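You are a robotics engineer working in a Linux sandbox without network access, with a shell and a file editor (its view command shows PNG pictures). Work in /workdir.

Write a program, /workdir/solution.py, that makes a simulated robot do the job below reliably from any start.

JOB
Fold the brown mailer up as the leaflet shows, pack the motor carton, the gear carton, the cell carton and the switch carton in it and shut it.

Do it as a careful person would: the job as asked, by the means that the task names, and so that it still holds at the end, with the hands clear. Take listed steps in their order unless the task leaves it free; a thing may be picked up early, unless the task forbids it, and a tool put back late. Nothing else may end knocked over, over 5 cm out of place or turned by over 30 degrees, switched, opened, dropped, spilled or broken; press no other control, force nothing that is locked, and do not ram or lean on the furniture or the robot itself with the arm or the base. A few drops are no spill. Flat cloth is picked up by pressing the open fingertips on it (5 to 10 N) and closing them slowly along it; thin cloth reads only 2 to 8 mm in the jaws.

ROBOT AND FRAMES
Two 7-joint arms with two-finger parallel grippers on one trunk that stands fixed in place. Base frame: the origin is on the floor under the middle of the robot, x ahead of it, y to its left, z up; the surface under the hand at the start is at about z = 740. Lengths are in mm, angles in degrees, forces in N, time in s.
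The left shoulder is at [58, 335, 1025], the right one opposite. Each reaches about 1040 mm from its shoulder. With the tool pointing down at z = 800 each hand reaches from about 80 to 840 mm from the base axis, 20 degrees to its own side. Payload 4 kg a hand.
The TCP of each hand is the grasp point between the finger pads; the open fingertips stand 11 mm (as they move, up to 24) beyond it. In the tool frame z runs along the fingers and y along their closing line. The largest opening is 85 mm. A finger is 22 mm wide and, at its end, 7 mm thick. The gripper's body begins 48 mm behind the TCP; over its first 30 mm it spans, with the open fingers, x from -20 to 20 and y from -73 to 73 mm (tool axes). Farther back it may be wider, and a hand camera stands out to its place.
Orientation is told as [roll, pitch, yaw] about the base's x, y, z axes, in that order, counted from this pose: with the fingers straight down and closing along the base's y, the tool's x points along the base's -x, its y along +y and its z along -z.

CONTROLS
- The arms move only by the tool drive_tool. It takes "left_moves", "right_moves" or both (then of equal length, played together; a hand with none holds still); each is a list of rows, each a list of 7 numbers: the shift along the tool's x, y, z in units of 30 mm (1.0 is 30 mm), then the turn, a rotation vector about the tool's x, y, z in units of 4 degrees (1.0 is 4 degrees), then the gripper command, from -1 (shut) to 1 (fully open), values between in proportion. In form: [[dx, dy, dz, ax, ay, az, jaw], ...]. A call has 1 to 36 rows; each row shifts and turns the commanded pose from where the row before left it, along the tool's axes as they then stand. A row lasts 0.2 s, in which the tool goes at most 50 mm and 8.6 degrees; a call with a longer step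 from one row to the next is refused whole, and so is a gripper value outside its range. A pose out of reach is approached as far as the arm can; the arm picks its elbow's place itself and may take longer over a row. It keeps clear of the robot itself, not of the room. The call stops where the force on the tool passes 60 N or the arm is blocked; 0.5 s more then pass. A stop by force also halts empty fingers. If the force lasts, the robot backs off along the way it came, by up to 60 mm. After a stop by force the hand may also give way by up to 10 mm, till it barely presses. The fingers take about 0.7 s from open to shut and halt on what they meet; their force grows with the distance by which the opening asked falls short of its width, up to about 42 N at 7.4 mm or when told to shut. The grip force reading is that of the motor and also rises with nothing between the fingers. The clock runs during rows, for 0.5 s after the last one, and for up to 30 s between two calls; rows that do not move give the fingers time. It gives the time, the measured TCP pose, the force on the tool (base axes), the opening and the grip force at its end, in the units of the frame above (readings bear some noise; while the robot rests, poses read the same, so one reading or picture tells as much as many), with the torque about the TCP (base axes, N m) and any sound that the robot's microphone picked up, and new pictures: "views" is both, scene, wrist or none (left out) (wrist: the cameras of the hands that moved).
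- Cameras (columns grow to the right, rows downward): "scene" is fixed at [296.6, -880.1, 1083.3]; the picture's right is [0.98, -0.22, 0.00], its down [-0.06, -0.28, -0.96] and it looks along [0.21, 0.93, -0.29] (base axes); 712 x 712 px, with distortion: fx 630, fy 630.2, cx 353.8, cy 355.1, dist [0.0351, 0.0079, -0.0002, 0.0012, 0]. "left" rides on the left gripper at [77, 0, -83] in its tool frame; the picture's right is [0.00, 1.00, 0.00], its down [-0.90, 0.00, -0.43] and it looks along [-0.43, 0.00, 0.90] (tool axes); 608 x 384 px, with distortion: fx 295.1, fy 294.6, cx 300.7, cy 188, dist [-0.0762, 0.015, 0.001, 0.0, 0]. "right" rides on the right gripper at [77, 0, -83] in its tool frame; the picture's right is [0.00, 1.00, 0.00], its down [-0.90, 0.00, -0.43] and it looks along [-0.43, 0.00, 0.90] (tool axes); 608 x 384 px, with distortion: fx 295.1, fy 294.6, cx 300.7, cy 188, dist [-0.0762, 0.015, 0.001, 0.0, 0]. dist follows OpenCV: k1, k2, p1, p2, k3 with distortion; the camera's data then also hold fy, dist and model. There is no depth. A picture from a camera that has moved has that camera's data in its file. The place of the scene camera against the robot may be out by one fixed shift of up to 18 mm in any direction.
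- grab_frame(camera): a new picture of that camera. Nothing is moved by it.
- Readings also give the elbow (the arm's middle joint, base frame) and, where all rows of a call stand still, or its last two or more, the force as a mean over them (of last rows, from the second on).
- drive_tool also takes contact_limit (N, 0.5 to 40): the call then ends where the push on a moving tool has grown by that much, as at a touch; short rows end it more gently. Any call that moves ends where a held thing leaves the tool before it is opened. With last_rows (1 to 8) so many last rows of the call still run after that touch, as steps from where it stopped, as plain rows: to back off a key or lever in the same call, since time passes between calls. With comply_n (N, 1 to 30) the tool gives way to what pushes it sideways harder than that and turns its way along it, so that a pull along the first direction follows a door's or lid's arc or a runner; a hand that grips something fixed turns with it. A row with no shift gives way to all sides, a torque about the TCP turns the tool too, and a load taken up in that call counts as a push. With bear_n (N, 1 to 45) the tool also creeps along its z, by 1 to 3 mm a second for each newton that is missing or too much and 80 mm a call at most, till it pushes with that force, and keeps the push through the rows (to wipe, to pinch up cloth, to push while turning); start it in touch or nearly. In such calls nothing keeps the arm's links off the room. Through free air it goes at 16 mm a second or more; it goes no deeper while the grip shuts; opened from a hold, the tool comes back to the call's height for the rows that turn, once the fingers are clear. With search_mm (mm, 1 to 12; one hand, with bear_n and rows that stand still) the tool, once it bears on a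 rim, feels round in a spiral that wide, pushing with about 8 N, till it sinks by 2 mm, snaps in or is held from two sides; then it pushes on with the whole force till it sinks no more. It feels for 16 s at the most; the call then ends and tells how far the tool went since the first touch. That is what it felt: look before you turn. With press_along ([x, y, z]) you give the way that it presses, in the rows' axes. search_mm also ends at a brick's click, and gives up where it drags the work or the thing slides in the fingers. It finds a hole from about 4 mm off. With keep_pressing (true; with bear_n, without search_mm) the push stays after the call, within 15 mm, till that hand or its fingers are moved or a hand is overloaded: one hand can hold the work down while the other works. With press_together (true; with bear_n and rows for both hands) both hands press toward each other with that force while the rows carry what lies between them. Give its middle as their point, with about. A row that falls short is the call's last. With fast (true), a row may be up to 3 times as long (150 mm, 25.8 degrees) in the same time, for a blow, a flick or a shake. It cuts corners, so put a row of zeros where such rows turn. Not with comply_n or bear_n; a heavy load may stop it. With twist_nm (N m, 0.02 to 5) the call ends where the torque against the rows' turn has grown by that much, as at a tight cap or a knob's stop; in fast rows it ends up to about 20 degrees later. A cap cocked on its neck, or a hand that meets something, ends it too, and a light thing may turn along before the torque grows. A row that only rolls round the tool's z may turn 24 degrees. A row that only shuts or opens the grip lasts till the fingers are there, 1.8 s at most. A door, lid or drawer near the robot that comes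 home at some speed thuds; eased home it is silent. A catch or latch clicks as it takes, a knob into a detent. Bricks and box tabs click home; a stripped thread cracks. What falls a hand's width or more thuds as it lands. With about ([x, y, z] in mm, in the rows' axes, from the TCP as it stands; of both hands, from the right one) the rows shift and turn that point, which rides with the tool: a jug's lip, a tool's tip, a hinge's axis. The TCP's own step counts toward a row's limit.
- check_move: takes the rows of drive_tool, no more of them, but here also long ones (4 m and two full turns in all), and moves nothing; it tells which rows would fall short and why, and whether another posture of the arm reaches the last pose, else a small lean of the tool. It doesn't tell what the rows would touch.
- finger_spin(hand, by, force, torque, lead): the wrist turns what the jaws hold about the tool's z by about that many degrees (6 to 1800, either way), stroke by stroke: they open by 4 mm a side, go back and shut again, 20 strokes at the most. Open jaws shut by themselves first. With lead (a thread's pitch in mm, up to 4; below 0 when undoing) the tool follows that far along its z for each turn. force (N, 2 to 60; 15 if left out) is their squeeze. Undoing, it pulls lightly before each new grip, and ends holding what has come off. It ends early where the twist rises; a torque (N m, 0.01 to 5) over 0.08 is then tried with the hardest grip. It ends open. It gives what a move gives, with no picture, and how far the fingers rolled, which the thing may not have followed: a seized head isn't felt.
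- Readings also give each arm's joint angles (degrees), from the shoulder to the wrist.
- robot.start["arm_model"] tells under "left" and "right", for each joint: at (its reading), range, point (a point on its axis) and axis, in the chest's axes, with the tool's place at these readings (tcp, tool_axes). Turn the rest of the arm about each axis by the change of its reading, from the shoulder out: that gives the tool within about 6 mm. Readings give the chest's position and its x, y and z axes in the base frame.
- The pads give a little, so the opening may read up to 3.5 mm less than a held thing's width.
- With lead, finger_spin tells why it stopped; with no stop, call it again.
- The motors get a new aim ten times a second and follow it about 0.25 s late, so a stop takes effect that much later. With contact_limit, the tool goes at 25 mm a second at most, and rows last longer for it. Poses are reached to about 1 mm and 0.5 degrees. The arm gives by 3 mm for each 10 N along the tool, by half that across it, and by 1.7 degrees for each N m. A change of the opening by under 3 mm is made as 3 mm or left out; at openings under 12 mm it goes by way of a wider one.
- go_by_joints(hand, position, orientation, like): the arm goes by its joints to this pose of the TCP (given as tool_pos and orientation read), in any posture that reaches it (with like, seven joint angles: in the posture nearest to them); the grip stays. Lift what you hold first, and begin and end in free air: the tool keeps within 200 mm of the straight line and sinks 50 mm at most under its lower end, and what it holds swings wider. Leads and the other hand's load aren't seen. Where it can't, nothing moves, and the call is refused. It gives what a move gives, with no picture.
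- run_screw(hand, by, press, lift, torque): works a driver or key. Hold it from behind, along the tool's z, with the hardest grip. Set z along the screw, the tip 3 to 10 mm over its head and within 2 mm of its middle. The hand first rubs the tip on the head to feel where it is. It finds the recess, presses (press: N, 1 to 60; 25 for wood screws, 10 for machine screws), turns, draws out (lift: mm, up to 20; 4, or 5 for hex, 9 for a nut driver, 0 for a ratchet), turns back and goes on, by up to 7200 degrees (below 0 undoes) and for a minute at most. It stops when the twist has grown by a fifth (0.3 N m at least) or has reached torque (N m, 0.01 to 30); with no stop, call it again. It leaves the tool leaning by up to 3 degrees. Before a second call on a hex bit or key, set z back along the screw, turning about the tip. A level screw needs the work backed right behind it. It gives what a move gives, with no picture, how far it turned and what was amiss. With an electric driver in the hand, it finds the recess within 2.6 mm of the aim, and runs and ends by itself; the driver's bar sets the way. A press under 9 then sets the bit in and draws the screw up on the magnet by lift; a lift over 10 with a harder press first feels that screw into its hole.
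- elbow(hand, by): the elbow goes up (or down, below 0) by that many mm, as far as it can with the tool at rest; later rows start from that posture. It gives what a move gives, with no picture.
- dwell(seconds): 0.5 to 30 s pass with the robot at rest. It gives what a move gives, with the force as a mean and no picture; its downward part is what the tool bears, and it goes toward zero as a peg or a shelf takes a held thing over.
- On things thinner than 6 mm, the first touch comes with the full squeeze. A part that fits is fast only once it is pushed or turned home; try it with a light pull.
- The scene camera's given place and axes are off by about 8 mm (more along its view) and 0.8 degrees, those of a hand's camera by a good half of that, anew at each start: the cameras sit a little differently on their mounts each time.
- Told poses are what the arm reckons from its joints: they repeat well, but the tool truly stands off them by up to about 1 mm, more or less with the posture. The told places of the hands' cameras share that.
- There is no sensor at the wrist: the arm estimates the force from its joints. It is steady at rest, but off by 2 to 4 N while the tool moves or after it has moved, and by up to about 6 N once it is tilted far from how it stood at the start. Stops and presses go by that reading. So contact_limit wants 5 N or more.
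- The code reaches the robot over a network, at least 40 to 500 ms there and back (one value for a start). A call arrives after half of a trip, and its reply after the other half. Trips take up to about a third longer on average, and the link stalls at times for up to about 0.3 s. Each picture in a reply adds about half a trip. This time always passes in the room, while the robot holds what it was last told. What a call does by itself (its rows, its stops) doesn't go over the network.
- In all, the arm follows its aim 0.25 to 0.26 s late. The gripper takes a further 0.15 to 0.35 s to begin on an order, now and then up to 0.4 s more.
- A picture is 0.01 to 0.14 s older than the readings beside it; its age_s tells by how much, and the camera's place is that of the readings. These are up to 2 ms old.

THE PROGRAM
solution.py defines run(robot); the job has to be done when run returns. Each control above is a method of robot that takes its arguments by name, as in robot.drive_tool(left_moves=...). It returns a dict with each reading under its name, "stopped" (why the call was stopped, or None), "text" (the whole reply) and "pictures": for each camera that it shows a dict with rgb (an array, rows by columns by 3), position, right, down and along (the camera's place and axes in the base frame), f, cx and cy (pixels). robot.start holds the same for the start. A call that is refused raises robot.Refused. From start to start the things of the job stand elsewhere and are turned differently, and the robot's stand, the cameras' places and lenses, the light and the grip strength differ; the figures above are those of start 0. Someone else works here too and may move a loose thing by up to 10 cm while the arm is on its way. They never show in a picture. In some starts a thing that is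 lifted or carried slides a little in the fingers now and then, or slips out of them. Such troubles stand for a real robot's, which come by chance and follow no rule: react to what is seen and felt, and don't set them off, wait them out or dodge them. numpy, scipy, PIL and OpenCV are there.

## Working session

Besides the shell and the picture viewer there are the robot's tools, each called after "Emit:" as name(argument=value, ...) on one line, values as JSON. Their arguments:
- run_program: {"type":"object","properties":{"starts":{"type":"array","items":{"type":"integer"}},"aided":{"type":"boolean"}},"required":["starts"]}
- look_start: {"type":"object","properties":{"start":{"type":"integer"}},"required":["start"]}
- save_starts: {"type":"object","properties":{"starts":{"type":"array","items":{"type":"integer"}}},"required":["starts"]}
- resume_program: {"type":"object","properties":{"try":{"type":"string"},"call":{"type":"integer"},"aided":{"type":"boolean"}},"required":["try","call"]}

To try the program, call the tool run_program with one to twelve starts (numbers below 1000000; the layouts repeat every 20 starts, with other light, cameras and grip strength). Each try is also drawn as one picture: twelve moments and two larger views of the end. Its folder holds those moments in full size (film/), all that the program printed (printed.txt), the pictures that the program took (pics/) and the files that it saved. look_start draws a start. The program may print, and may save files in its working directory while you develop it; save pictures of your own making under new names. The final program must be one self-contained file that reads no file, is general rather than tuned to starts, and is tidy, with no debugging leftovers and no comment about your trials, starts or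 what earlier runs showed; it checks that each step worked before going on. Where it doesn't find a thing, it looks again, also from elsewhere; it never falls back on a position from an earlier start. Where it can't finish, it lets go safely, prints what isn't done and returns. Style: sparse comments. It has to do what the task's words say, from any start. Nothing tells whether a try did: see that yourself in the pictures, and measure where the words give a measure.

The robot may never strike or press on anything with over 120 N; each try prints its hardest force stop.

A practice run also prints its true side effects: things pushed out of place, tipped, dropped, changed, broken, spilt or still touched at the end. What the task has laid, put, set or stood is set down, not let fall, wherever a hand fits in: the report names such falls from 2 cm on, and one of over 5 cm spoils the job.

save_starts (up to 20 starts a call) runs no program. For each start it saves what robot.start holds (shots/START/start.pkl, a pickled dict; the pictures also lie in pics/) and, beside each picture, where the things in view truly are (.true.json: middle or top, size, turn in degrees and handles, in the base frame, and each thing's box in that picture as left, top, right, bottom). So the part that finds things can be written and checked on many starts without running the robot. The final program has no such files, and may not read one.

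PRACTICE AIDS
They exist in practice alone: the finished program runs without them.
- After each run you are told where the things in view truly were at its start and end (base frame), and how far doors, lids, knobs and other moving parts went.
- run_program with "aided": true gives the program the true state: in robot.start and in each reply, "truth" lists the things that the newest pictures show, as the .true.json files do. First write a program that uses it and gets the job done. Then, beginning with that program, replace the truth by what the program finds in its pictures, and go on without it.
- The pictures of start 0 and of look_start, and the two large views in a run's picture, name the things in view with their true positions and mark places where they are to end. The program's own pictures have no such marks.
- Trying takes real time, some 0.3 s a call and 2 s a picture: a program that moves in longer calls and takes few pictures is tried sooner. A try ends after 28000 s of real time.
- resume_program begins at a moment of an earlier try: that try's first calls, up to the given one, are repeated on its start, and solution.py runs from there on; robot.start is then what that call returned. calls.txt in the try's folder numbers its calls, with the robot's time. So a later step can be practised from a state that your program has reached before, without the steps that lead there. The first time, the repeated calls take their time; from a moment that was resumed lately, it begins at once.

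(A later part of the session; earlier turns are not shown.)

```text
truly, parts that move: brown mailer right back ear turns from 90 (shut) to 0 (open) degrees: 0 at the start, -1.1 to 126.7 on the way, 89.5 at the end; brown mailer right wall top turns from 90 (shut) to 0 (open) degrees: 0 at the start, 0 to 98.9 on the way, 87.4 at the end; brown mailer right inner wall turns from 90 (shut) to 0 (open) degrees: 0 at the start, 0 to 99.8 on the way, 91.9 at the end; brown mailer right outer wall turns from 90 (shut) to 0 (open) degrees: -0 at the start, -2.9 to 92.7 on the way, 89.5 at the end; brown mailer left inner wall turns from 90 (shut) to 0 (open) degrees: 0 at the start, 0 to 100.8 on the way, 92.6 at the end; brown mailer left wall top turns from 90 (shut) to 0 (open) degrees: 0 at the start, 0 to 99 on the way, 86.6 at the end; brown mailer left front ear turns from 90 (shut) to 0 (open) degrees: -0 at the start, -0 to 149 on the way, 89.5 at the end; brown mailer right lid wing turns from 90 (shut) to 0 (open) degrees: 0 at the start, -2.2 to 118.9 on the way, 88.9 at the end
The mailer is folded, packed and shut.
end t 830.6 calls 305 clicks 4

start 63: the program ran to its end; ended at 831 s after 305 calls; force stops 0; side effects: none; picture: runs/047_start63/film.png
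truly, at the start (base frame, mm): brown mailer middle [568.0, -25.0, 741.0], turned -25.0 degrees; motor carton middle [491.0, 312.0, 755.0], turned -16.0 degrees; brown mailer inside top [569.0, -22.0, 743.0], turned -25.0 degrees; gear carton middle [565.0, -429.0, 754.0], turned -136.0 degrees; cell carton middle [504.0, -365.0, 753.0], turned -140.0 degrees; switch carton middle [509.0, 398.0, 753.0], turned -11.0 degrees; brown mailer left back ear middle [504.0, 97.0, 741.0], turned to 0.0 degrees (shut 90.0, open 0.0); brown mailer left inner wall middle [403.0, 52.0, 741.0], turned to 0.0 degrees (shut 90.0, open 0.0); brown mailer front wall middle [531.0, -102.0, 741.0], turned to 0.0 degrees (shut 90.0, open 0.0); brown mailer left wall top middle [432.0, 38.0, 741.0], turned to 0.0 degrees (shut 90.0, open 0.0); brown mailer left lid wing middle [551.0, 171.0, 741.0], turned to 0.0 degrees (shut 90.0, open 0.0); brown mailer left outer wall middle [461.0, 25.0, 741.0], turned to -0.0 degrees (shut 90.0, open 0.0); brown mailer right front ear middle [631.0, -148.0, 741.0], turned to -0.0 degrees (shut 90.0, open 0.0); brown mailer left front ear middle [432.0, -55.0, 741.0], turned to -0.0 degrees (shut 90.0, open 0.0); brown mailer back wall middle [604.0, 52.0, 741.0], turned to -0.0 degrees (shut 90.0, open 0.0); brown mailer lid middle [640.0, 128.0, 741.0], turned to -0.0 degrees (shut 90.0, open 0.0)
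truly, at the end (base frame, mm): white kit tray middle [500.0, 355.0, 745.0], turned -12.0 degrees; white kit tray middle [535.0, -397.0, 745.0], turned -136.0 degrees; brown mailer right wall top middle [474.0, -113.0, 800.0], turned to 86.9 degrees (shut 90.0, open 0.0); brown mailer left wall top middle [470.0, 58.0, 800.0], turned to 83.9 degrees (shut 90.0, open 0.0); brown mailer right outer wall middle [474.0, -116.0, 771.0], turned to 89.5 degrees (shut 90.0, open 0.0); brown mailer right lid wing middle [474.0, -105.0, 777.0], turned to 88.9 degrees (shut 90.0, open 0.0); brown mailer left outer wall middle [470.0, 61.0, 771.0], turned to 89.5 degrees (shut 90.0, open 0.0); brown mailer right inner wall middle [474.0, -109.0, 771.0], turned to 92.4 degrees (shut 90.0, open 0.0); brown mailer left lid wing middle [470.0, 50.0, 777.0], turned to 88.9 degrees (shut 90.0, open 0.0); brown mailer left inner wall middle [470.0, 54.0, 772.0], turned to 95.4 degrees (shut 90.0, open 0.0); brown mailer lid middle [473.0, -28.0, 798.0], turned to 90.4 degrees (shut 90.0, open 0.0); brown mailer tuck flap middle [418.0, -29.0, 771.0], turned to 89.2 degrees (shut 90.0, open 0.0); brown mailer front wall middle [415.0, -29.0, 770.0], turned to 89.2 degrees (shut 90.0, open 0.0); brown mailer back wall middle [528.0, -26.0, 771.0], turned to 91.2 degrees (shut 90.0, open 0.0); red lead middle [703.0, 450.0, 743.0]
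truly, parts that move: brown mailer left back ear turns from 90 (shut) to 0 (open) degrees: 0 at the start, 0 to 133.1 on the way, 89.5 at the end; brown mailer left inner wall turns from 90 (shut) to 0 (open) degrees: 0 at the start, 0 to 104 on the way, 95.4 at the end; brown mailer front wall turns from 90 (shut) to 0 (open) degrees: 0 at the start, -21.6 to 107.4 on the way, 89.2 at the end; brown mailer left wall top turns from 90 (shut) to 0 (open) degrees: 0 at the start, 0 to 99 on the way, 83.9 at the end; brown mailer left lid wing turns from 90 (shut) to 0 (open) degrees: 0 at the start, -0.1 to 119.6 on the way, 88.9 at the end; brown mailer left outer wall turns from 90 (shut) to 0 (open) degrees: -0 at the start, -0 to 92.6 on the way, 89.5 at the end; brown mailer right front ear turns from 90 (shut) to 0 (open) degrees: -0 at the start, -0 to 147.6 on the way, 89.5 at the end; brown mailer left front ear turns from 90 (shut) to 0 (open) degrees: -0 at the start, -0 to 143.1 on the way, 89.5 at the end
The mailer is folded, packed and shut.
end t 830.6 calls 305 clicks 4

start 64: the program ran to its end; ended at 913 s after 303 calls; force stops 0; side effects: none; picture: runs/047_start64/film.png
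truly, at the start (base frame, mm): brown mailer middle [422.0, 76.0, 741.0], turned -144.0 degrees; motor carton middle [467.0, 429.0, 755.0], turned 90.0 degrees; brown mailer inside top [424.0, 73.0, 743.0], turned -144.0 degrees; gear carton middle [348.0, -292.0, 754.0], turned 30.0 degrees; cell carton middle [393.0, -368.0, 753.0], turned 26.0 degrees; switch carton middle [379.0, 422.0, 753.0], turned 95.0 degrees; brown mailer left front ear middle [462.0, 208.0, 741.0], turned to -0.0 degrees (shut 90.0, open 0.0); brown mailer left wall top middle [543.0, 163.0, 741.0], turned to 0.0 degrees (shut 90.0, open 0.0); brown mailer left inner wall middle [569.0, 182.0, 741.0], turned to 0.0 degrees (shut 90.0, open 0.0); brown mailer left outer wall middle [517.0, 144.0, 741.0], turned to -0.0 degrees (shut 90.0, open 0.0); brown mailer right lid wing middle [442.0, -120.0, 741.0], turned to 0.0 degrees (shut 90.0, open 0.0); brown mailer lid middle [521.0, -62.0, 741.0], turned to -0.0 degrees (shut 90.0, open 0.0); brown mailer right back ear middle [382.0, -57.0, 741.0], turned to 0.0 degrees (shut 90.0, open 0.0); brown mailer back wall middle [472.0, 6.0, 741.0], turned to -0.0 degrees (shut 90.0, open 0.0); brown mailer front wall middle [372.0, 145.0, 741.0], turned to 0.0 degrees (shut 90.0, open 0.0); brown mailer tuck flap middle [568.0, -127.0, 741.0], turned to -0.0 degrees (shut 90.0, open 0.0)
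truly, at the end (base frame, mm): brown mailer middle [472.0, 64.0, 741.0], turned -89.0 degrees; white kit tray middle [423.0, 426.0, 745.0], turned 94.0 degrees; white kit tray middle [371.0, -330.0, 745.0], turned 30.0 degrees; brown mailer right wall top middle [473.0, -21.0, 800.0], turned to 87.0 degrees (shut 90.0, open 0.0); brown mailer left wall top middle [471.0, 150.0, 799.0], turned to 92.3 degrees (shut 90.0, open 0.0); brown mailer right outer wall middle [473.0, -24.0, 771.0], turned to 89.5 degrees (shut 90.0, open 0.0); brown mailer right lid wing middle [473.0, -13.0, 776.0], turned to 88.9 degrees (shut 90.0, open 0.0); brown mailer left outer wall middle [471.0, 153.0, 771.0], turned to 89.5 degrees (shut 90.0, open 0.0); brown mailer right inner wall middle [473.0, -17.0, 771.0], turned to 92.2 degrees (shut 90.0, open 0.0); brown mailer left lid wing middle [471.0, 142.0, 776.0], turned to 88.9 degrees (shut 90.0, open 0.0); brown mailer left inner wall middle [471.0, 146.0, 771.0], turned to 87.0 degrees (shut 90.0, open 0.0); red lead middle [554.0, 550.0, 743.0]; red plug middle [663.0, 524.0, 746.0], turned -90.0 degrees; teal club t-shirt middle [619.0, -481.0, 772.0], its own corners (two of the hem, then the upper outer ends) [[615.0, -402.0, 741.0], [623.0, -474.0, 741.0], [521.0, -530.0, 741.0], [696.0, -426.0, 741.0]], the middle of its top edge [597.0, -565.0, 745.0], 20% lying open; brown mailer lid middle [472.0, 64.0, 798.0], turned to 90.8 degrees (shut 90.0, open 0.0); red plug middle [663.0, 576.0, 746.0], turned -90.0 degrees
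truly, parts that move: brown mailer left front ear turns from 90 (shut) to 0 (open) degrees: -0 at the start, -0 to 144.1 on the way, 89.5 at the end; brown mailer left wall top turns from 90 (shut) to 0 (open) degrees: 0 at the start, 0 to 99 on the way, 92.3 at the end; brown mailer left inner wall turns from 90 (shut) to 0 (open) degrees: 0 at the start, 0 to 100.4 on the way, 87 at the end; brown mailer left outer wall turns from 90 (shut) to 0 (open) degrees: -0 at the start, -3 to 93.2 on the way, 89.5 at the end; brown mailer right lid wing turns from 90 (shut) to 0 (open) degrees: 0 at the start, -2.2 to 119.3 on the way, 88.9 at the end; brown mailer lid turns from 90 (shut) to 0 (open) degrees: -0 at the start, -8.1 to 90.8 on the way, 90.8 at the end; brown mailer right back ear turns from 90 (shut) to 0 (open) degrees: 0 at the start, -0.1 to 127.9 on the way, 89.5 at the end; brown mailer back wall turns from 90 (shut) to 0 (open) degrees: -0 at the start, -0.1 to 139 on the way, 91 at the end
The mailer is folded, packed and shut.
end t 913.0 calls 303 clicks 4

start 65: the program ran to its end; ended at 832 s after 303 calls; force stops 0; side effects: none; picture: runs/047_start65/film.png
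truly, at the start (base frame, mm): brown mailer middle [549.0, 6.0, 741.0], turned -104.0 degrees; motor carton middle [475.0, 258.0, 755.0], turned -32.0 degrees; brown mailer inside top [553.0, 5.0, 743.0], turned -104.0 degrees; gear carton middle [486.0, -451.0, 754.0], turned 117.0 degrees; cell carton middle [565.0, -412.0, 753.0], turned 112.0 degrees; switch carton middle [516.0, 336.0, 753.0], turned -27.0 degrees; brown mailer left front ear middle [495.0, 134.0, 741.0], turned to -0.0 degrees (shut 90.0, open 0.0); brown mailer front wall middle [467.0, 28.0, 741.0], turned to 0.0 degrees (shut 90.0, open 0.0); brown mailer left outer wall middle [578.0, 120.0, 741.0], turned to -0.0 degrees (shut 90.0, open 0.0); brown mailer left wall top middle [587.0, 152.0, 741.0], turned to 0.0 degrees (shut 90.0, open 0.0); brown mailer right inner wall middle [504.0, -169.0, 741.0], turned to 0.0 degrees (shut 90.0, open 0.0); brown mailer left inner wall middle [595.0, 182.0, 741.0], turned to 0.0 degrees (shut 90.0, open 0.0); brown mailer right wall top middle [512.0, -139.0, 741.0], turned to 0.0 degrees (shut 90.0, open 0.0); white kit tray middle [495.0, 297.0, 745.0], turned -27.0 degrees; brown mailer right front ear middle [440.0, -79.0, 741.0], turned to -0.0 degrees (shut 90.0, open 0.0); brown mailer right outer wall middle [520.0, -107.0, 741.0], turned to -0.0 degrees (shut 90.0, open 0.0)
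truly, at the end (base frame, mm): brown mailer middle [473.0, -49.0, 741.0], turned -88.0 degrees; white kit tray middle [495.0, 297.0, 745.0], turned -27.0 degrees; white kit tray middle [525.0, -432.0, 745.0], turned 117.0 degrees; brown mailer right wall top middle [476.0, -134.0, 800.0], turned to 84.0 degrees (shut 90.0, open 0.0); brown mailer left wall top middle [470.0, 36.0, 800.0], turned to 86.0 degrees (shut 90.0, open 0.0); brown mailer right outer wall middle [476.0, -137.0, 771.0], turned to 89.5 degrees (shut 90.0, open 0.0); brown mailer right lid wing middle [476.0, -126.0, 777.0], turned to 88.9 degrees (shut 90.0, open 0.0); brown mailer right inner wall middle [476.0, -130.0, 772.0], turned to 95.3 degrees (shut 90.0, open 0.0); brown mailer left outer wall middle [470.0, 40.0, 771.0], turned to 89.5 degrees (shut 90.0, open 0.0); brown mailer left lid wing middle [470.0, 29.0, 777.0], turned to 88.9 degrees (shut 90.0, open 0.0); brown mailer left inner wall middle [470.0, 33.0, 771.0], turned to 93.3 degrees (shut 90.0, open 0.0); brown mailer lid middle [473.0, -49.0, 799.0], turned to 89.8 degrees (shut 90.0, open 0.0); brown mailer tuck flap middle [419.0, -51.0, 772.0], turned to 89.8 degrees (shut 90.0, open 0.0); brown mailer front wall middle [416.0, -51.0, 770.0], turned to 89.3 degrees (shut 90.0, open 0.0); brown mailer back wall middle [529.0, -47.0, 771.0], turned to 91.1 degrees (shut 90.0, open 0.0); red lead middle [703.0, 450.0, 743.0]
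truly, parts that move: brown mailer left front ear turns from 90 (shut) to 0 (open) degrees: -0 at the start, -0 to 143.6 on the way, 89.5 at the end; brown mailer front wall turns from 90 (shut) to 0 (open) degrees: 0 at the start, -23.7 to 107.3 on the way, 89.3 at the end; brown mailer left outer wall turns from 90 (shut) to 0 (open) degrees: -0 at the start, -0 to 93.3 on the way, 89.5 at the end; brown mailer left wall top turns from 90 (shut) to 0 (open) degrees: 0 at the start, 0 to 98.9 on the way, 86 at the end; brown mailer right inner wall turns from 90 (shut) to 0 (open) degrees: 0 at the start, 0 to 100.8 on the way, 95.3 at the end; brown mailer left inner wall turns from 90 (shut) to 0 (open) degrees: 0 at the start, 0 to 100.9 on the way, 93.3 at the end; brown mailer right wall top turns from 90 (shut) to 0 (open) degrees: 0 at the start, 0 to 98.8 on the way, 84 at the end; brown mailer right front ear turns from 90 (shut) to 0 (open) degrees: -0 at the start, -0 to 141.4 on the way, 89.5 at the end
The mailer is folded, packed and shut.
end t 832.0 calls 303 clicks 4

start 68: the program ran to its end; ended at 931 s after 323 calls; force stops 0; side effects: none; picture: runs/047_start68/film.png
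truly, at the start (base frame, mm): brown mailer middle [525.0, -145.0, 741.0], turned 19.0 degrees; motor carton middle [410.0, 338.0, 755.0], turned -159.0 degrees; brown mailer inside top [523.0, -141.0, 743.0], turned 19.0 degrees; gear carton middle [416.0, -402.0, 754.0], turned -15.0 degrees; cell carton middle [394.0, -487.0, 753.0], turned -19.0 degrees; switch carton middle [447.0, 258.0, 753.0], turned -154.0 degrees; brown mailer tuck flap middle [445.0, 92.0, 741.0], turned to -0.0 degrees (shut 90.0, open 0.0); brown mailer right lid wing middle [564.0, 48.0, 741.0], turned to 0.0 degrees (shut 90.0, open 0.0); brown mailer lid middle [471.0, 16.0, 741.0], turned to -0.0 degrees (shut 90.0, open 0.0); white kit tray middle [405.0, -445.0, 745.0], turned -15.0 degrees; brown mailer right back ear middle [602.0, -30.0, 741.0], turned to 0.0 degrees (shut 90.0, open 0.0); white kit tray middle [428.0, 298.0, 745.0], turned -155.0 degrees; brown mailer back wall middle [497.0, -63.0, 741.0], turned to -0.0 degrees (shut 90.0, open 0.0); brown mailer left front ear middle [447.0, -259.0, 741.0], turned to -0.0 degrees (shut 90.0, open 0.0); brown mailer left lid wing middle [377.0, -14.0, 741.0], turned to 0.0 degrees (shut 90.0, open 0.0); brown mailer front wall middle [552.0, -225.0, 741.0], turned to 0.0 degrees (shut 90.0, open 0.0)
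truly, at the end (base frame, mm): white kit tray middle [428.0, 298.0, 745.0], turned -155.0 degrees; white kit tray middle [405.0, -445.0, 745.0], turned -15.0 degrees; brown mailer left wall top middle [466.0, 40.0, 800.0], turned to 87.5 degrees (shut 90.0, open 0.0); brown mailer right wall top middle [471.0, -130.0, 800.0], turned to 87.0 degrees (shut 90.0, open 0.0); brown mailer left outer wall middle [466.0, 44.0, 771.0], turned to 89.5 degrees (shut 90.0, open 0.0); brown mailer right outer wall middle [472.0, -133.0, 771.0], turned to 89.5 degrees (shut 90.0, open 0.0); brown mailer left lid wing middle [466.0, 32.0, 777.0], turned to 88.9 degrees (shut 90.0, open 0.0); brown mailer right lid wing middle [472.0, -122.0, 777.0], turned to 88.9 degrees (shut 90.0, open 0.0); brown mailer left inner wall middle [466.0, 36.0, 771.0], turned to 91.8 degrees (shut 90.0, open 0.0); brown mailer right inner wall middle [471.0, -126.0, 771.0], turned to 92.3 degrees (shut 90.0, open 0.0); red lead middle [654.0, 400.0, 743.0]; brown mailer lid middle [469.0, -45.0, 799.0], turned to 90.3 degrees (shut 90.0, open 0.0); brown mailer tuck flap middle [415.0, -47.0, 772.0], turned to 89.2 degrees (shut 90.0, open 0.0); brown mailer front wall middle [412.0, -47.0, 770.0], turned to 89.8 degrees (shut 90.0, open 0.0); brown mailer back wall middle [525.0, -43.0, 771.0], turned to 90.6 degrees (shut 90.0, open 0.0); red plug middle [763.0, 374.0, 746.0], turned -90.0 degrees
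truly, parts that move: brown mailer tuck flap turns from 90 (shut) to 0 (open) degrees: -0 at the start, -0 to 112.1 on the way, 89.2 at the end; brown mailer right lid wing turns from 90 (shut) to 0 (open) degrees: 0 at the start, -4.2 to 118.8 on the way, 88.9 at the end; brown mailer lid turns from 90 (shut) to 0 (open) degrees: -0 at the start, -11.2 to 90.3 on the way, 90.3 at the end; brown mailer right back ear turns from 90 (shut) to 0 (open) degrees: 0 at the start, -1.4 to 127.4 on the way, 89.5 at the end; brown mailer back wall turns from 90 (shut) to 0 (open) degrees: -0 at the start, -0.1 to 138.8 on the way, 90.6 at the end; brown mailer left front ear turns from 90 (shut) to 0 (open) degrees: -0 at the start, -0 to 143.4 on the way, 89.5 at the end; brown mailer left lid wing turns from 90 (shut) to 0 (open) degrees: 0 at the start, 0 to 119.4 on the way, 88.9 at the end; brown mailer front wall turns from 90 (shut) to 0 (open) degrees: 0 at the start, -22.1 to 106.8 on the way, 89.8 at the end
The mailer is folded, packed and shut.
end t 931.3 calls 323 clicks 4

start 69: the program ran to its end; ended at 870 s after 327 calls; force stops 0; side effects: none; picture: runs/047_start69/film.png
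truly, at the start (base frame, mm): brown mailer middle [423.0, 130.0, 741.0], turned -59.0 degrees; motor carton middle [327.0, 412.0, 755.0], turned 23.0 degrees; brown mailer inside top [427.0, 132.0, 743.0], turned -59.0 degrees; gear carton middle [441.0, -254.0, 754.0], turned -15.0 degrees; cell carton middle [418.0, -339.0, 753.0], turned -20.0 degrees; switch carton middle [287.0, 490.0, 753.0], turned 27.0 degrees; brown mailer right inner wall middle [518.0, -25.0, 741.0], turned to 0.0 degrees (shut 90.0, open 0.0); brown mailer right wall top middle [501.0, 2.0, 741.0], turned to 0.0 degrees (shut 90.0, open 0.0); brown mailer right outer wall middle [484.0, 30.0, 741.0], turned to -0.0 degrees (shut 90.0, open 0.0); brown mailer right front ear middle [408.0, -7.0, 741.0], turned to -0.0 degrees (shut 90.0, open 0.0); white kit tray middle [430.0, -297.0, 745.0], turned -16.0 degrees; brown mailer left back ear middle [438.0, 268.0, 741.0], turned to 0.0 degrees (shut 90.0, open 0.0); brown mailer left lid wing middle [518.0, 303.0, 741.0], turned to 0.0 degrees (shut 90.0, open 0.0); brown mailer right back ear middle [552.0, 80.0, 741.0], turned to 0.0 degrees (shut 90.0, open 0.0); brown mailer left wall top middle [346.0, 259.0, 741.0], turned to 0.0 degrees (shut 90.0, open 0.0); brown mailer left inner wall middle [329.0, 286.0, 741.0], turned to 0.0 degrees (shut 90.0, open 0.0)
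truly, at the end (base frame, mm): white kit tray middle [430.0, -297.0, 745.0], turned -16.0 degrees; brown mailer right wall top middle [469.0, -13.0, 800.0], turned to 87.0 degrees (shut 90.0, open 0.0); brown mailer left wall top middle [472.0, 158.0, 800.0], turned to 82.7 degrees (shut 90.0, open 0.0); white kit tray middle [306.0, 451.0, 745.0], turned 27.0 degrees; brown mailer right outer wall middle [469.0, -16.0, 771.0], turned to 89.5 degrees (shut 90.0, open 0.0); brown mailer left outer wall middle [472.0, 161.0, 771.0], turned to 89.6 degrees (shut 90.0, open 0.0); brown mailer right inner wall middle [469.0, -9.0, 771.0], turned to 92.3 degrees (shut 90.0, open 0.0); brown mailer left lid wing middle [472.0, 150.0, 777.0], turned to 88.9 degrees (shut 90.0, open 0.0); brown mailer left inner wall middle [472.0, 154.0, 772.0], turned to 96.5 degrees (shut 90.0, open 0.0); teal club t-shirt middle [620.0, -431.0, 772.0], its own corners (two of the hem, then the upper outer ends) [[615.0, -352.0, 741.0], [623.0, -424.0, 741.0], [521.0, -480.0, 741.0], [696.0, -376.0, 741.0]], the middle of its top edge [597.0, -515.0, 745.0], 20% lying open; red lead middle [553.0, 600.0, 743.0]; brown mailer lid middle [471.0, 72.0, 798.0], turned to 90.2 degrees (shut 90.0, open 0.0); red plug middle [662.0, 574.0, 746.0], turned -90.0 degrees; brown mailer tuck flap middle [416.0, 73.0, 772.0], turned to 89.4 degrees (shut 90.0, open 0.0); brown mailer back wall middle [526.0, 71.0, 771.0], turned to 91.1 degrees (shut 90.0, open 0.0); brown mailer front wall middle [413.0, 73.0, 770.0], turned to 89.2 degrees (shut 90.0, open 0.0)
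truly, parts that move: brown mailer right inner wall turns from 90 (shut) to 0 (open) degrees: 0 at the start, 0 to 100.7 on the way, 92.3 at the end; brown mailer right wall top turns from 90 (shut) to 0 (open) degrees: 0 at the start, 0 to 99.1 on the way, 87 at the end; brown mailer right outer wall turns from 90 (shut) to 0 (open) degrees: -0 at the start, -2.8 to 93.4 on the way, 89.5 at the end; brown mailer right front ear turns from 90 (shut) to 0 (open) degrees: -0 at the start, -0 to 143.2 on the way, 89.5 at the end; brown mailer left back ear turns from 90 (shut) to 0 (open) degrees: 0 at the start, 0 to 126.9 on the way, 89.5 at the end; brown mailer left lid wing turns from 90 (shut) to 0 (open) degrees: 0 at the start, -0.6 to 119.7 on the way, 88.9 at the end; brown mailer right back ear turns from 90 (shut) to 0 (open) degrees: 0 at the start, -1.5 to 132.9 on the way, 89.5 at the end; brown mailer left wall top turns from 90 (shut) to 0 (open) degrees: 0 at the start, 0 to 98.7 on the way, 82.7 at the end
packing the motor carton: the fingers touched something
The mailer is folded, packed and shut.
end t 870.0 calls 327 clicks 4

start 70: the program ran to its end; ended at 128 s after 61 calls; force stops 0; side effects: none; picture: runs/047_start70/film.png
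truly, at the start (base frame, mm): brown mailer middle [491.0, -98.0, 741.0], turned -72.0 degrees; motor carton middle [666.0, 206.0, 755.0], turned 0.0 degrees; brown mailer inside top [495.0, -96.0, 743.0], turned -72.0 degrees; gear carton middle [480.0, -385.0, 754.0], turned 12.0 degrees; cell carton middle [499.0, -471.0, 753.0], turned 8.0 degrees; switch carton middle [659.0, 294.0, 753.0], turned 5.0 degrees; white kit tray middle [489.0, -428.0, 745.0], turned 12.0 degrees; brown mailer right inner wall middle [549.0, -270.0, 741.0], turned to 0.0 degrees (shut 90.0, open 0.0); brown mailer right wall top middle [539.0, -240.0, 741.0], turned to 0.0 degrees (shut 90.0, open 0.0); brown mailer left back ear middle [537.0, 33.0, 741.0], turned to 0.0 degrees (shut 90.0, open 0.0); brown mailer left inner wall middle [434.0, 75.0, 741.0], turned to 0.0 degrees (shut 90.0, open 0.0); brown mailer left wall top middle [444.0, 45.0, 741.0], turned to 0.0 degrees (shut 90.0, open 0.0); brown mailer left lid wing middle [622.0, 50.0, 741.0], turned to 0.0 degrees (shut 90.0, open 0.0); brown mailer left outer wall middle [454.0, 14.0, 741.0], turned to -0.0 degrees (shut 90.0, open 0.0); brown mailer right outer wall middle [529.0, -209.0, 741.0], turned to -0.0 degrees (shut 90.0, open 0.0); brown mailer right front ear middle [446.0, -228.0, 741.0], turned to -0.0 degrees (shut 90.0, open 0.0)
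truly, at the end (base frame, mm): brown mailer middle [491.0, -98.0, 741.0], turned -72.0 degrees; motor carton middle [666.0, 206.0, 755.0], turned 0.0 degrees; brown mailer inside top [495.0, -96.0, 743.0], turned -72.0 degrees; gear carton middle [480.0, -385.0, 754.0], turned 12.0 degrees; cell carton middle [499.0, -471.0, 753.0], turned 8.0 degrees; switch carton middle [659.0, 294.0, 753.0], turned 5.0 degrees; white kit tray middle [489.0, -428.0, 745.0], turned 12.0 degrees; brown mailer right inner wall middle [549.0, -270.0, 741.0], turned to 0.0 degrees (shut 90.0, open 0.0); brown mailer right front ear middle [446.0, -228.0, 741.0], turned to -0.0 degrees (shut 90.0, open 0.0); brown mailer right wall top middle [539.0, -240.0, 741.0], turned to 0.0 degrees (shut 90.0, open 0.0); brown mailer right outer wall middle [529.0, -209.0, 741.0], turned to -0.0 degrees (shut 90.0, open 0.0); brown mailer left inner wall middle [434.0, 75.0, 741.0], turned to 0.0 degrees (shut 90.0, open 0.0); white kit tray middle [662.0, 250.0, 745.0], turned 5.0 degrees; brown mailer left wall top middle [444.0, 45.0, 741.0], turned to 0.0 degrees (shut 90.0, open 0.0); brown mailer right back ear middle [606.0, -175.0, 741.0], turned to 0.0 degrees (shut 90.0, open 0.0); brown mailer front wall middle [411.0, -124.0, 741.0], turned to 0.0 degrees (shut 90.0, open 0.0)
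truly, parts that move: brown mailer right inner wall turns from 90 (shut) to 0 (open) degrees: 0 at the start, 0 to 0 on the way, 0 at the end; brown mailer right wall top turns from 90 (shut) to 0 (open) degrees: 0 at the start, 0 to 0 on the way, 0 at the end; brown mailer left back ear turns from 90 (shut) to 0 (open) degrees: 0 at the start, 0 to 0 on the way, 0 at the end; brown mailer left inner wall turns from 90 (shut) to 0 (open) degrees: 0 at the start, 0 to 0 on the way, 0 at the end; brown mailer left wall top turns from 90 (shut) to 0 (open) degrees: 0 at the start, 0 to 0 on the way, 0 at the end; brown mailer left lid wing turns from 90 (shut) to 0 (open) degrees: 0 at the start, 0 to 0 on the way, 0 at the end; brown mailer left outer wall turns from 90 (shut) to 0 (open) degrees: -0 at the start, -0 to -0 on the way, -0 at the end; brown mailer right outer wall turns from 90 (shut) to 0 (open) degrees: -0 at the start, -0 to -0 on the way, -0 at the end
raising the front and back walls: the blank is no longer under the hands
raising the front and back walls: the blank is no longer under the hands
raising the front and back walls: the blank is no longer under the hands
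Not done (it did not work): raising the front and back walls, folding the left ears in, folding the right ears in, locking the right side, locking the left side, packing the motor carton, packing the gear carton, packing the cell carton, packing the switch carton, bending the flaps, putting the wings in, shutting the lid
end t 128.3 calls 61 clicks 0

start 74: the program ran to its end; ended at 917 s after 304 calls; force stops 0; side effects: none; picture: runs/047_start74/film.png
truly, at the start (base frame, mm): brown mailer middle [558.0, -33.0, 741.0], turned -95.0 degrees; motor carton middle [634.0, 253.0, 755.0], turned -105.0 degrees; brown mailer inside top [562.0, -33.0, 743.0], turned -95.0 degrees; gear carton middle [632.0, -413.0, 754.0], turned -84.0 degrees; cell carton middle [544.0, -423.0, 753.0], turned -88.0 degrees; switch carton middle [720.0, 237.0, 753.0], turned -101.0 degrees; brown mailer right inner wall middle [543.0, -214.0, 741.0], turned to 0.0 degrees (shut 90.0, open 0.0); brown mailer right wall top middle [545.0, -182.0, 741.0], turned to 0.0 degrees (shut 90.0, open 0.0); brown mailer right front ear middle [465.0, -135.0, 741.0], turned to -0.0 degrees (shut 90.0, open 0.0); brown mailer right outer wall middle [548.0, -150.0, 741.0], turned to -0.0 degrees (shut 90.0, open 0.0); brown mailer left front ear middle [483.0, 84.0, 741.0], turned to -0.0 degrees (shut 90.0, open 0.0); brown mailer left inner wall middle [573.0, 148.0, 741.0], turned to 0.0 degrees (shut 90.0, open 0.0); brown mailer left wall top middle [571.0, 116.0, 741.0], turned to 0.0 degrees (shut 90.0, open 0.0); brown mailer left outer wall middle [568.0, 84.0, 741.0], turned to -0.0 degrees (shut 90.0, open 0.0); brown mailer right back ear middle [633.0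, -149.0, 741.0], turned to 0.0 degrees (shut 90.0, open 0.0); brown mailer front wall middle [473.0, -26.0, 741.0], turned to 0.0 degrees (shut 90.0, open 0.0)
truly, at the end (base frame, mm): brown mailer right wall top middle [472.0, -133.0, 800.0], turned to 88.1 degrees (shut 90.0, open 0.0); brown mailer left wall top middle [470.0, 38.0, 800.0], turned to 86.2 degrees (shut 90.0, open 0.0); white kit tray middle [588.0, -418.0, 745.0], turned -84.0 degrees; brown mailer right outer wall middle [472.0, -136.0, 771.0], turned to 89.5 degrees (shut 90.0, open 0.0); brown mailer right lid wing middle [472.0, -125.0, 777.0], turned to 88.9 degrees (shut 90.0, open 0.0); brown mailer left outer wall middle [470.0, 41.0, 771.0], turned to 89.5 degrees (shut 90.0, open 0.0); brown mailer right inner wall middle [472.0, -129.0, 771.0], turned to 91.2 degrees (shut 90.0, open 0.0); brown mailer left lid wing middle [471.0, 30.0, 777.0], turned to 88.9 degrees (shut 90.0, open 0.0); brown mailer left inner wall middle [470.0, 34.0, 771.0], turned to 93.1 degrees (shut 90.0, open 0.0); white kit tray middle [677.0, 245.0, 745.0], turned -101.0 degrees; brown mailer lid middle [472.0, -47.0, 798.0], turned to 90.4 degrees (shut 90.0, open 0.0); brown mailer tuck flap middle [417.0, -48.0, 771.0], turned to 89.2 degrees (shut 90.0, open 0.0); brown mailer front wall middle [414.0, -48.0, 770.0], turned to 89.3 degrees (shut 90.0, open 0.0); brown mailer back wall middle [527.0, -47.0, 771.0], turned to 91.1 degrees (shut 90.0, open 0.0)
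truly, parts that move: brown mailer right inner wall turns from 90 (shut) to 0 (open) degrees: 0 at the start, 0 to 100.8 on the way, 91.2 at the end; brown mailer right wall top turns from 90 (shut) to 0 (open) degrees: 0 at the start, 0 to 98.6 on the way, 88.1 at the end; brown mailer right front ear turns from 90 (shut) to 0 (open) degrees: -0 at the start, -0 to 142.3 on the way, 89.5 at the end; brown mailer right outer wall turns from 90 (shut) to 0 (open) degrees: -0 at the start, -2.7 to 93.2 on the way, 89.5 at the end; brown mailer left front ear turns from 90 (shut) to 0 (open) degrees: -0 at the start, -0 to 143.3 on the way, 89.5 at the end; brown mailer left inner wall turns from 90 (shut) to 0 (open) degrees: 0 at the start, 0 to 100.8 on the way, 93.1 at the end; brown mailer left wall top turns from 90 (shut) to 0 (open) degrees: 0 at the start, 0 to 98.7 on the way, 86.2 at the end; brown mailer left outer wall turns from 90 (shut) to 0 (open) degrees: -0 at the start, -0 to 93.9 on the way, 89.5 at the end
The mailer is folded, packed and shut.
end t 917.0 calls 304 clicks 4

start 73: the program ran to its end; ended at 845 s after 304 calls; force stops 0; side effects: none; picture: runs/047_start73/film.png
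truly, at the start (base frame, mm): brown mailer middle [342.0, 44.0, 741.0], turned -61.0 degrees; motor carton middle [379.0, 433.0, 755.0], turned 178.0 degrees; brown mailer inside top [346.0, 46.0, 743.0], turned -61.0 degrees; gear carton middle [406.0, -422.0, 754.0], turned -162.0 degrees; cell carton middle [379.0, -338.0, 753.0], turned -166.0 degrees; switch carton middle [382.0, 345.0, 753.0], turned -178.0 degrees; brown mailer right inner wall middle [431.0, -115.0, 741.0], turned to 0.0 degrees (shut 90.0, open 0.0); brown mailer left lid wing middle [443.0, 213.0, 741.0], turned to 0.0 degrees (shut 90.0, open 0.0); brown mailer right wall top middle [416.0, -87.0, 741.0], turned to 0.0 degrees (shut 90.0, open 0.0); brown mailer left back ear middle [362.0, 180.0, 741.0], turned to 0.0 degrees (shut 90.0, open 0.0); brown mailer lid middle [490.0, 126.0, 741.0], turned to -0.0 degrees (shut 90.0, open 0.0); brown mailer back wall middle [417.0, 85.0, 741.0], turned to -0.0 degrees (shut 90.0, open 0.0); mailer leaflet middle [745.0, -34.0, 873.0], turned -102.0 degrees; brown mailer right back ear middle [470.0, -11.0, 741.0], turned to 0.0 degrees (shut 90.0, open 0.0); brown mailer right outer wall middle [400.0, -59.0, 741.0], turned to -0.0 degrees (shut 90.0, open 0.0); brown mailer tuck flap middle [560.0, 166.0, 741.0], turned to -0.0 degrees (shut 90.0, open 0.0)
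truly, at the end (base frame, mm): white kit tray middle [392.0, -380.0, 745.0], turned -162.0 degrees; white kit tray middle [381.0, 389.0, 745.0], turned -178.0 degrees; brown mailer right wall top middle [473.0, -82.0, 800.0], turned to 86.3 degrees (shut 90.0, open 0.0); brown mailer left wall top middle [474.0, 89.0, 800.0], turned to 82.4 degrees (shut 90.0, open 0.0); brown mailer right outer wall middle [473.0, -85.0, 771.0], turned to 89.5 degrees (shut 90.0, open 0.0); brown mailer right lid wing middle [473.0, -74.0, 777.0], turned to 88.9 degrees (shut 90.0, open 0.0); brown mailer left outer wall middle [474.0, 92.0, 771.0], turned to 89.6 degrees (shut 90.0, open 0.0); brown mailer right inner wall middle [473.0, -78.0, 771.0], turned to 93.0 degrees (shut 90.0, open 0.0); brown mailer left lid wing middle [473.0, 81.0, 777.0], turned to 88.9 degrees (shut 90.0, open 0.0); brown mailer left inner wall middle [473.0, 85.0, 772.0], turned to 96.9 degrees (shut 90.0, open 0.0); red lead middle [553.0, 500.0, 743.0]; teal club t-shirt middle [620.0, -531.0, 772.0], its own corners (two of the hem, then the upper outer ends) [[615.0, -452.0, 741.0], [623.0, -524.0, 741.0], [521.0, -580.0, 741.0], [696.0, -476.0, 741.0]], the middle of its top edge [597.0, -615.0, 745.0], 20% lying open; brown mailer lid middle [474.0, 4.0, 798.0], turned to 90.1 degrees (shut 90.0, open 0.0); brown mailer tuck flap middle [419.0, 4.0, 772.0], turned to 89.5 degrees (shut 90.0, open 0.0); brown mailer front wall middle [416.0, 4.0, 770.0], turned to 89.2 degrees (shut 90.0, open 0.0); brown mailer back wall middle [529.0, 3.0, 771.0], turned to 91.0 degrees (shut 90.0, open 0.0)
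truly, parts that move: brown mailer right inner wall turns from 90 (shut) to 0 (open) degrees: 0 at the start, 0 to 100.8 on the way, 93 at the end; brown mailer left lid wing turns from 90 (shut) to 0 (open) degrees: 0 at the start, 0 to 119.6 on the way, 88.9 at the end; brown mailer right wall top turns from 90 (shut) to 0 (open) degrees: 0 at the start, 0 to 98.7 on the way, 86.3 at the end; brown mailer left back ear turns from 90 (shut) to 0 (open) degrees: 0 at the start, 0 to 129.9 on the way, 89.5 at the end; brown mailer lid turns from 90 (shut) to 0 (open) degrees: -0 at the start, -12.6 to 90.1 on the way, 90.1 at the end; brown mailer back wall turns from 90 (shut) to 0 (open) degrees: -0 at the start, -0 to 139.1 on the way, 91 at the end; brown mailer right back ear turns from 90 (shut) to 0 (open) degrees: 0 at the start, -1.8 to 135.4 on the way, 89.5 at the end; brown mailer right outer wall turns from 90 (shut) to 0 (open) degrees: -0 at the start, -2.5 to 93.7 on the way, 89.5 at the end
The mailer is folded, packed and shut.
end t 844.9 calls 304 clicks 4

start 79: the program ran to its end; ended at 843 s after 304 calls; force stops 0; side effects: none; picture: runs/047_start79/film.png
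truly, at the start (base frame, mm): brown mailer middle [356.0, -63.0, 741.0], turned -68.0 degrees; motor carton middle [369.0, 284.0, 755.0], turned 118.0 degrees; brown mailer inside top [360.0, -61.0, 743.0], turned -68.0 degrees; gear carton middle [336.0, -443.0, 754.0], turned 161.0 degrees; cell carton middle [365.0, -360.0, 753.0], turned 157.0 degrees; switch carton middle [295.0, 238.0, 753.0], turned 122.0 degrees; brown mailer left lid wing middle [478.0, 92.0, 741.0], turned to 0.0 degrees (shut 90.0, open 0.0); brown mailer tuck flap middle [588.0, 31.0, 741.0], turned to -0.0 degrees (shut 90.0, open 0.0); brown mailer lid middle [514.0, 1.0, 741.0], turned to -0.0 degrees (shut 90.0, open 0.0); brown mailer left back ear middle [393.0, 70.0, 741.0], turned to 0.0 degrees (shut 90.0, open 0.0); brown mailer back wall middle [436.0, -31.0, 741.0], turned to -0.0 degrees (shut 90.0, open 0.0); brown mailer right inner wall middle [425.0, -231.0, 741.0], turned to 0.0 degrees (shut 90.0, open 0.0); brown mailer right lid wing middle [551.0, -90.0, 741.0], turned to 0.0 degrees (shut 90.0, open 0.0); white kit tray middle [350.0, -402.0, 745.0], turned 161.0 degrees; mailer leaflet middle [793.0, 4.0, 873.0], turned -99.0 degrees; brown mailer right wall top middle [413.0, -202.0, 741.0], turned to 0.0 degrees (shut 90.0, open 0.0)
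truly, at the end (base frame, mm): white kit tray middle [350.0, -402.0, 745.0], turned 161.0 degrees; brown mailer right wall top middle [477.0, -133.0, 800.0], turned to 82.5 degrees (shut 90.0, open 0.0); white kit tray middle [332.0, 261.0, 745.0], turned 122.0 degrees; brown mailer left wall top middle [469.0, 37.0, 800.0], turned to 87.6 degrees (shut 90.0, open 0.0); brown mailer right outer wall middle [477.0, -137.0, 771.0], turned to 89.6 degrees (shut 90.0, open 0.0); brown mailer right lid wing middle [477.0, -125.0, 777.0], turned to 88.9 degrees (shut 90.0, open 0.0); brown mailer right inner wall middle [477.0, -129.0, 772.0], turned to 96.7 degrees (shut 90.0, open 0.0); brown mailer left outer wall middle [469.0, 40.0, 771.0], turned to 89.5 degrees (shut 90.0, open 0.0); brown mailer left lid wing middle [470.0, 29.0, 777.0], turned to 88.9 degrees (shut 90.0, open 0.0); brown mailer left inner wall middle [469.0, 33.0, 771.0], turned to 91.6 degrees (shut 90.0, open 0.0); red lead middle [554.0, 450.0, 743.0]; teal club t-shirt middle [619.0, -581.0, 772.0], its own corners (two of the hem, then the upper outer ends) [[615.0, -502.0, 741.0], [623.0, -574.0, 741.0], [521.0, -630.0, 741.0], [696.0, -526.0, 741.0]], the middle of its top edge [597.0, -665.0, 745.0], 20% lying open; brown mailer lid middle [473.0, -48.0, 798.0], turned to 90.6 degrees (shut 90.0, open 0.0); brown mailer tuck flap middle [419.0, -51.0, 771.0], turned to 89.0 degrees (shut 90.0, open 0.0); brown mailer front wall middle [416.0, -51.0, 770.0], turned to 89.2 degrees (shut 90.0, open 0.0); brown mailer back wall middle [529.0, -46.0, 771.0], turned to 91.0 degrees (shut 90.0, open 0.0)
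truly, parts that move: brown mailer left lid wing turns from 90 (shut) to 0 (open) degrees: 0 at the start, -1.6 to 117.6 on the way, 88.9 at the end; brown mailer tuck flap turns from 90 (shut) to 0 (open) degrees: -0 at the start, -0.5 to 104.3 on the way, 89 at the end; brown mailer lid turns from 90 (shut) to 0 (open) degrees: -0 at the start, -8.6 to 90.6 on the way, 90.6 at the end; brown mailer left back ear turns from 90 (shut) to 0 (open) degrees: 0 at the start, 0 to 133 on the way, 89.5 at the end; brown mailer back wall turns from 90 (shut) to 0 (open) degrees: -0 at the start, -0.1 to 139.3 on the way, 91 at the end; brown mailer right inner wall turns from 90 (shut) to 0 (open) degrees: 0 at the start, 0 to 100.7 on the way, 96.7 at the end; brown mailer right lid wing turns from 90 (shut) to 0 (open) degrees: 0 at the start, -2.9 to 120 on the way, 88.9 at the end; brown mailer right wall top turns from 90 (shut) to 0 (open) degrees: 0 at the start, 0 to 99 on the way, 82.5 at the end
The mailer is folded, packed and shut.
end t 843.3 calls 304 clicks 4
```

```bash
cd /workdir
cat runs/047_start70/dev.txt | cut -c1-200 | head -12; echo; sed -n '/^#10/,$p' runs/047_start61/dev.txt | cut -c1-220; python3 rp.py 047_start70/007
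```

```text
  v003 492 -98 -70.7 ag 0.86 err [ 1.1 -0.4] 1.3 tilt 0 
  home -46.0 [ 4.4 -3.4 -0.  -0.2 -0.2 -0.8] [-3.   0.2 -5.9 -0.5  0.3 -0.6]
#1 crease_walls call 16 t 40.2
  v007 492 -98 -70.7 ag 0.54 err [ 1.1 -0.4] 1.3 tilt 0 
raising the front and back walls: the blank is no longer under the hands
  v009 491 -98 -70.7 ag 0.89 err [-0.  -0.2] 1.3 tilt 0 
  v011 491 -98 -70.7 ag 0.55 err [-0.  -0.2] 1.3 tilt 0 
raising the front and back walls: the blank is no longer under the hands
  v013 491 -98 -70.8 ag 0.88 err [ 0.  -0.2] 1.2 tilt 0 
  v015 491 -98 -70.8 ag 0.59 err [ 0.  -0.2] 1.2 tilt 0 
raising the front and back walls: the blank is no longer under the hands
  v017 491 -98 -70.7 ag 0.88 err [ 0.  -0.1] 1.3 tilt 0 

#10 crease_flaps call 246 t 668.4
  v043 484 36 -90.9 ag 0.97 err [-0.1  0.1] 0.1 tilt 0 l=1/0 tf=28/34 rlw=59/60 llw=61/61
#11 wings_in call 271 t 751.4
  v045 474 38 -90.6 ag 0.89 err [-2.4  0.6] -0.6 tilt 0 tf=32/34 l=48/46 rlw=87/88 llw=87/88
#12 tuck_in call 285 t 795.6
  v047 471 37 -90.9 ag 0.89 err [-2.4  1.2] 0.1 tilt 0 rlw=87/88 llw=87/88 l=62/60 tf=43/44
  v047 471 37 -90.7 ag 0.88 err [-2.1  1.5] 0.3 tilt 0 rlw=86/88 llw=81/88 l=62/60 tf=43/44
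  v050 468 36 -90.9 ag 0.89 err [-2.3  1. ] 0.1 tilt 0 rlw=86/88 llw=81/88 l=63/62 tf=43/44
  v050 468 36 -90.7 ag 0.89 err [-2.1  1.3] 0.3 tilt 0 rlw=85/88 llw=71/88 l=63/62 tf=43/44
  v053 464 36 -89.9 ag 0.90 err [-2.5  0.6] 0.1 tilt 0 rlw=84/88 llw=81/88 l=64/62 tf=43/44
  v053 465 36 -89.7 ag 0.89 err [-2.2  1. ] 0.3 tilt 0 rlw=84/88 llw=71/88 l=63/62 tf=43/44
Not done (it did not work): shutting the lid
047_start70/s007 crease_walls ag 0.54 err [ 1.1 -0.4] 1.3 
```

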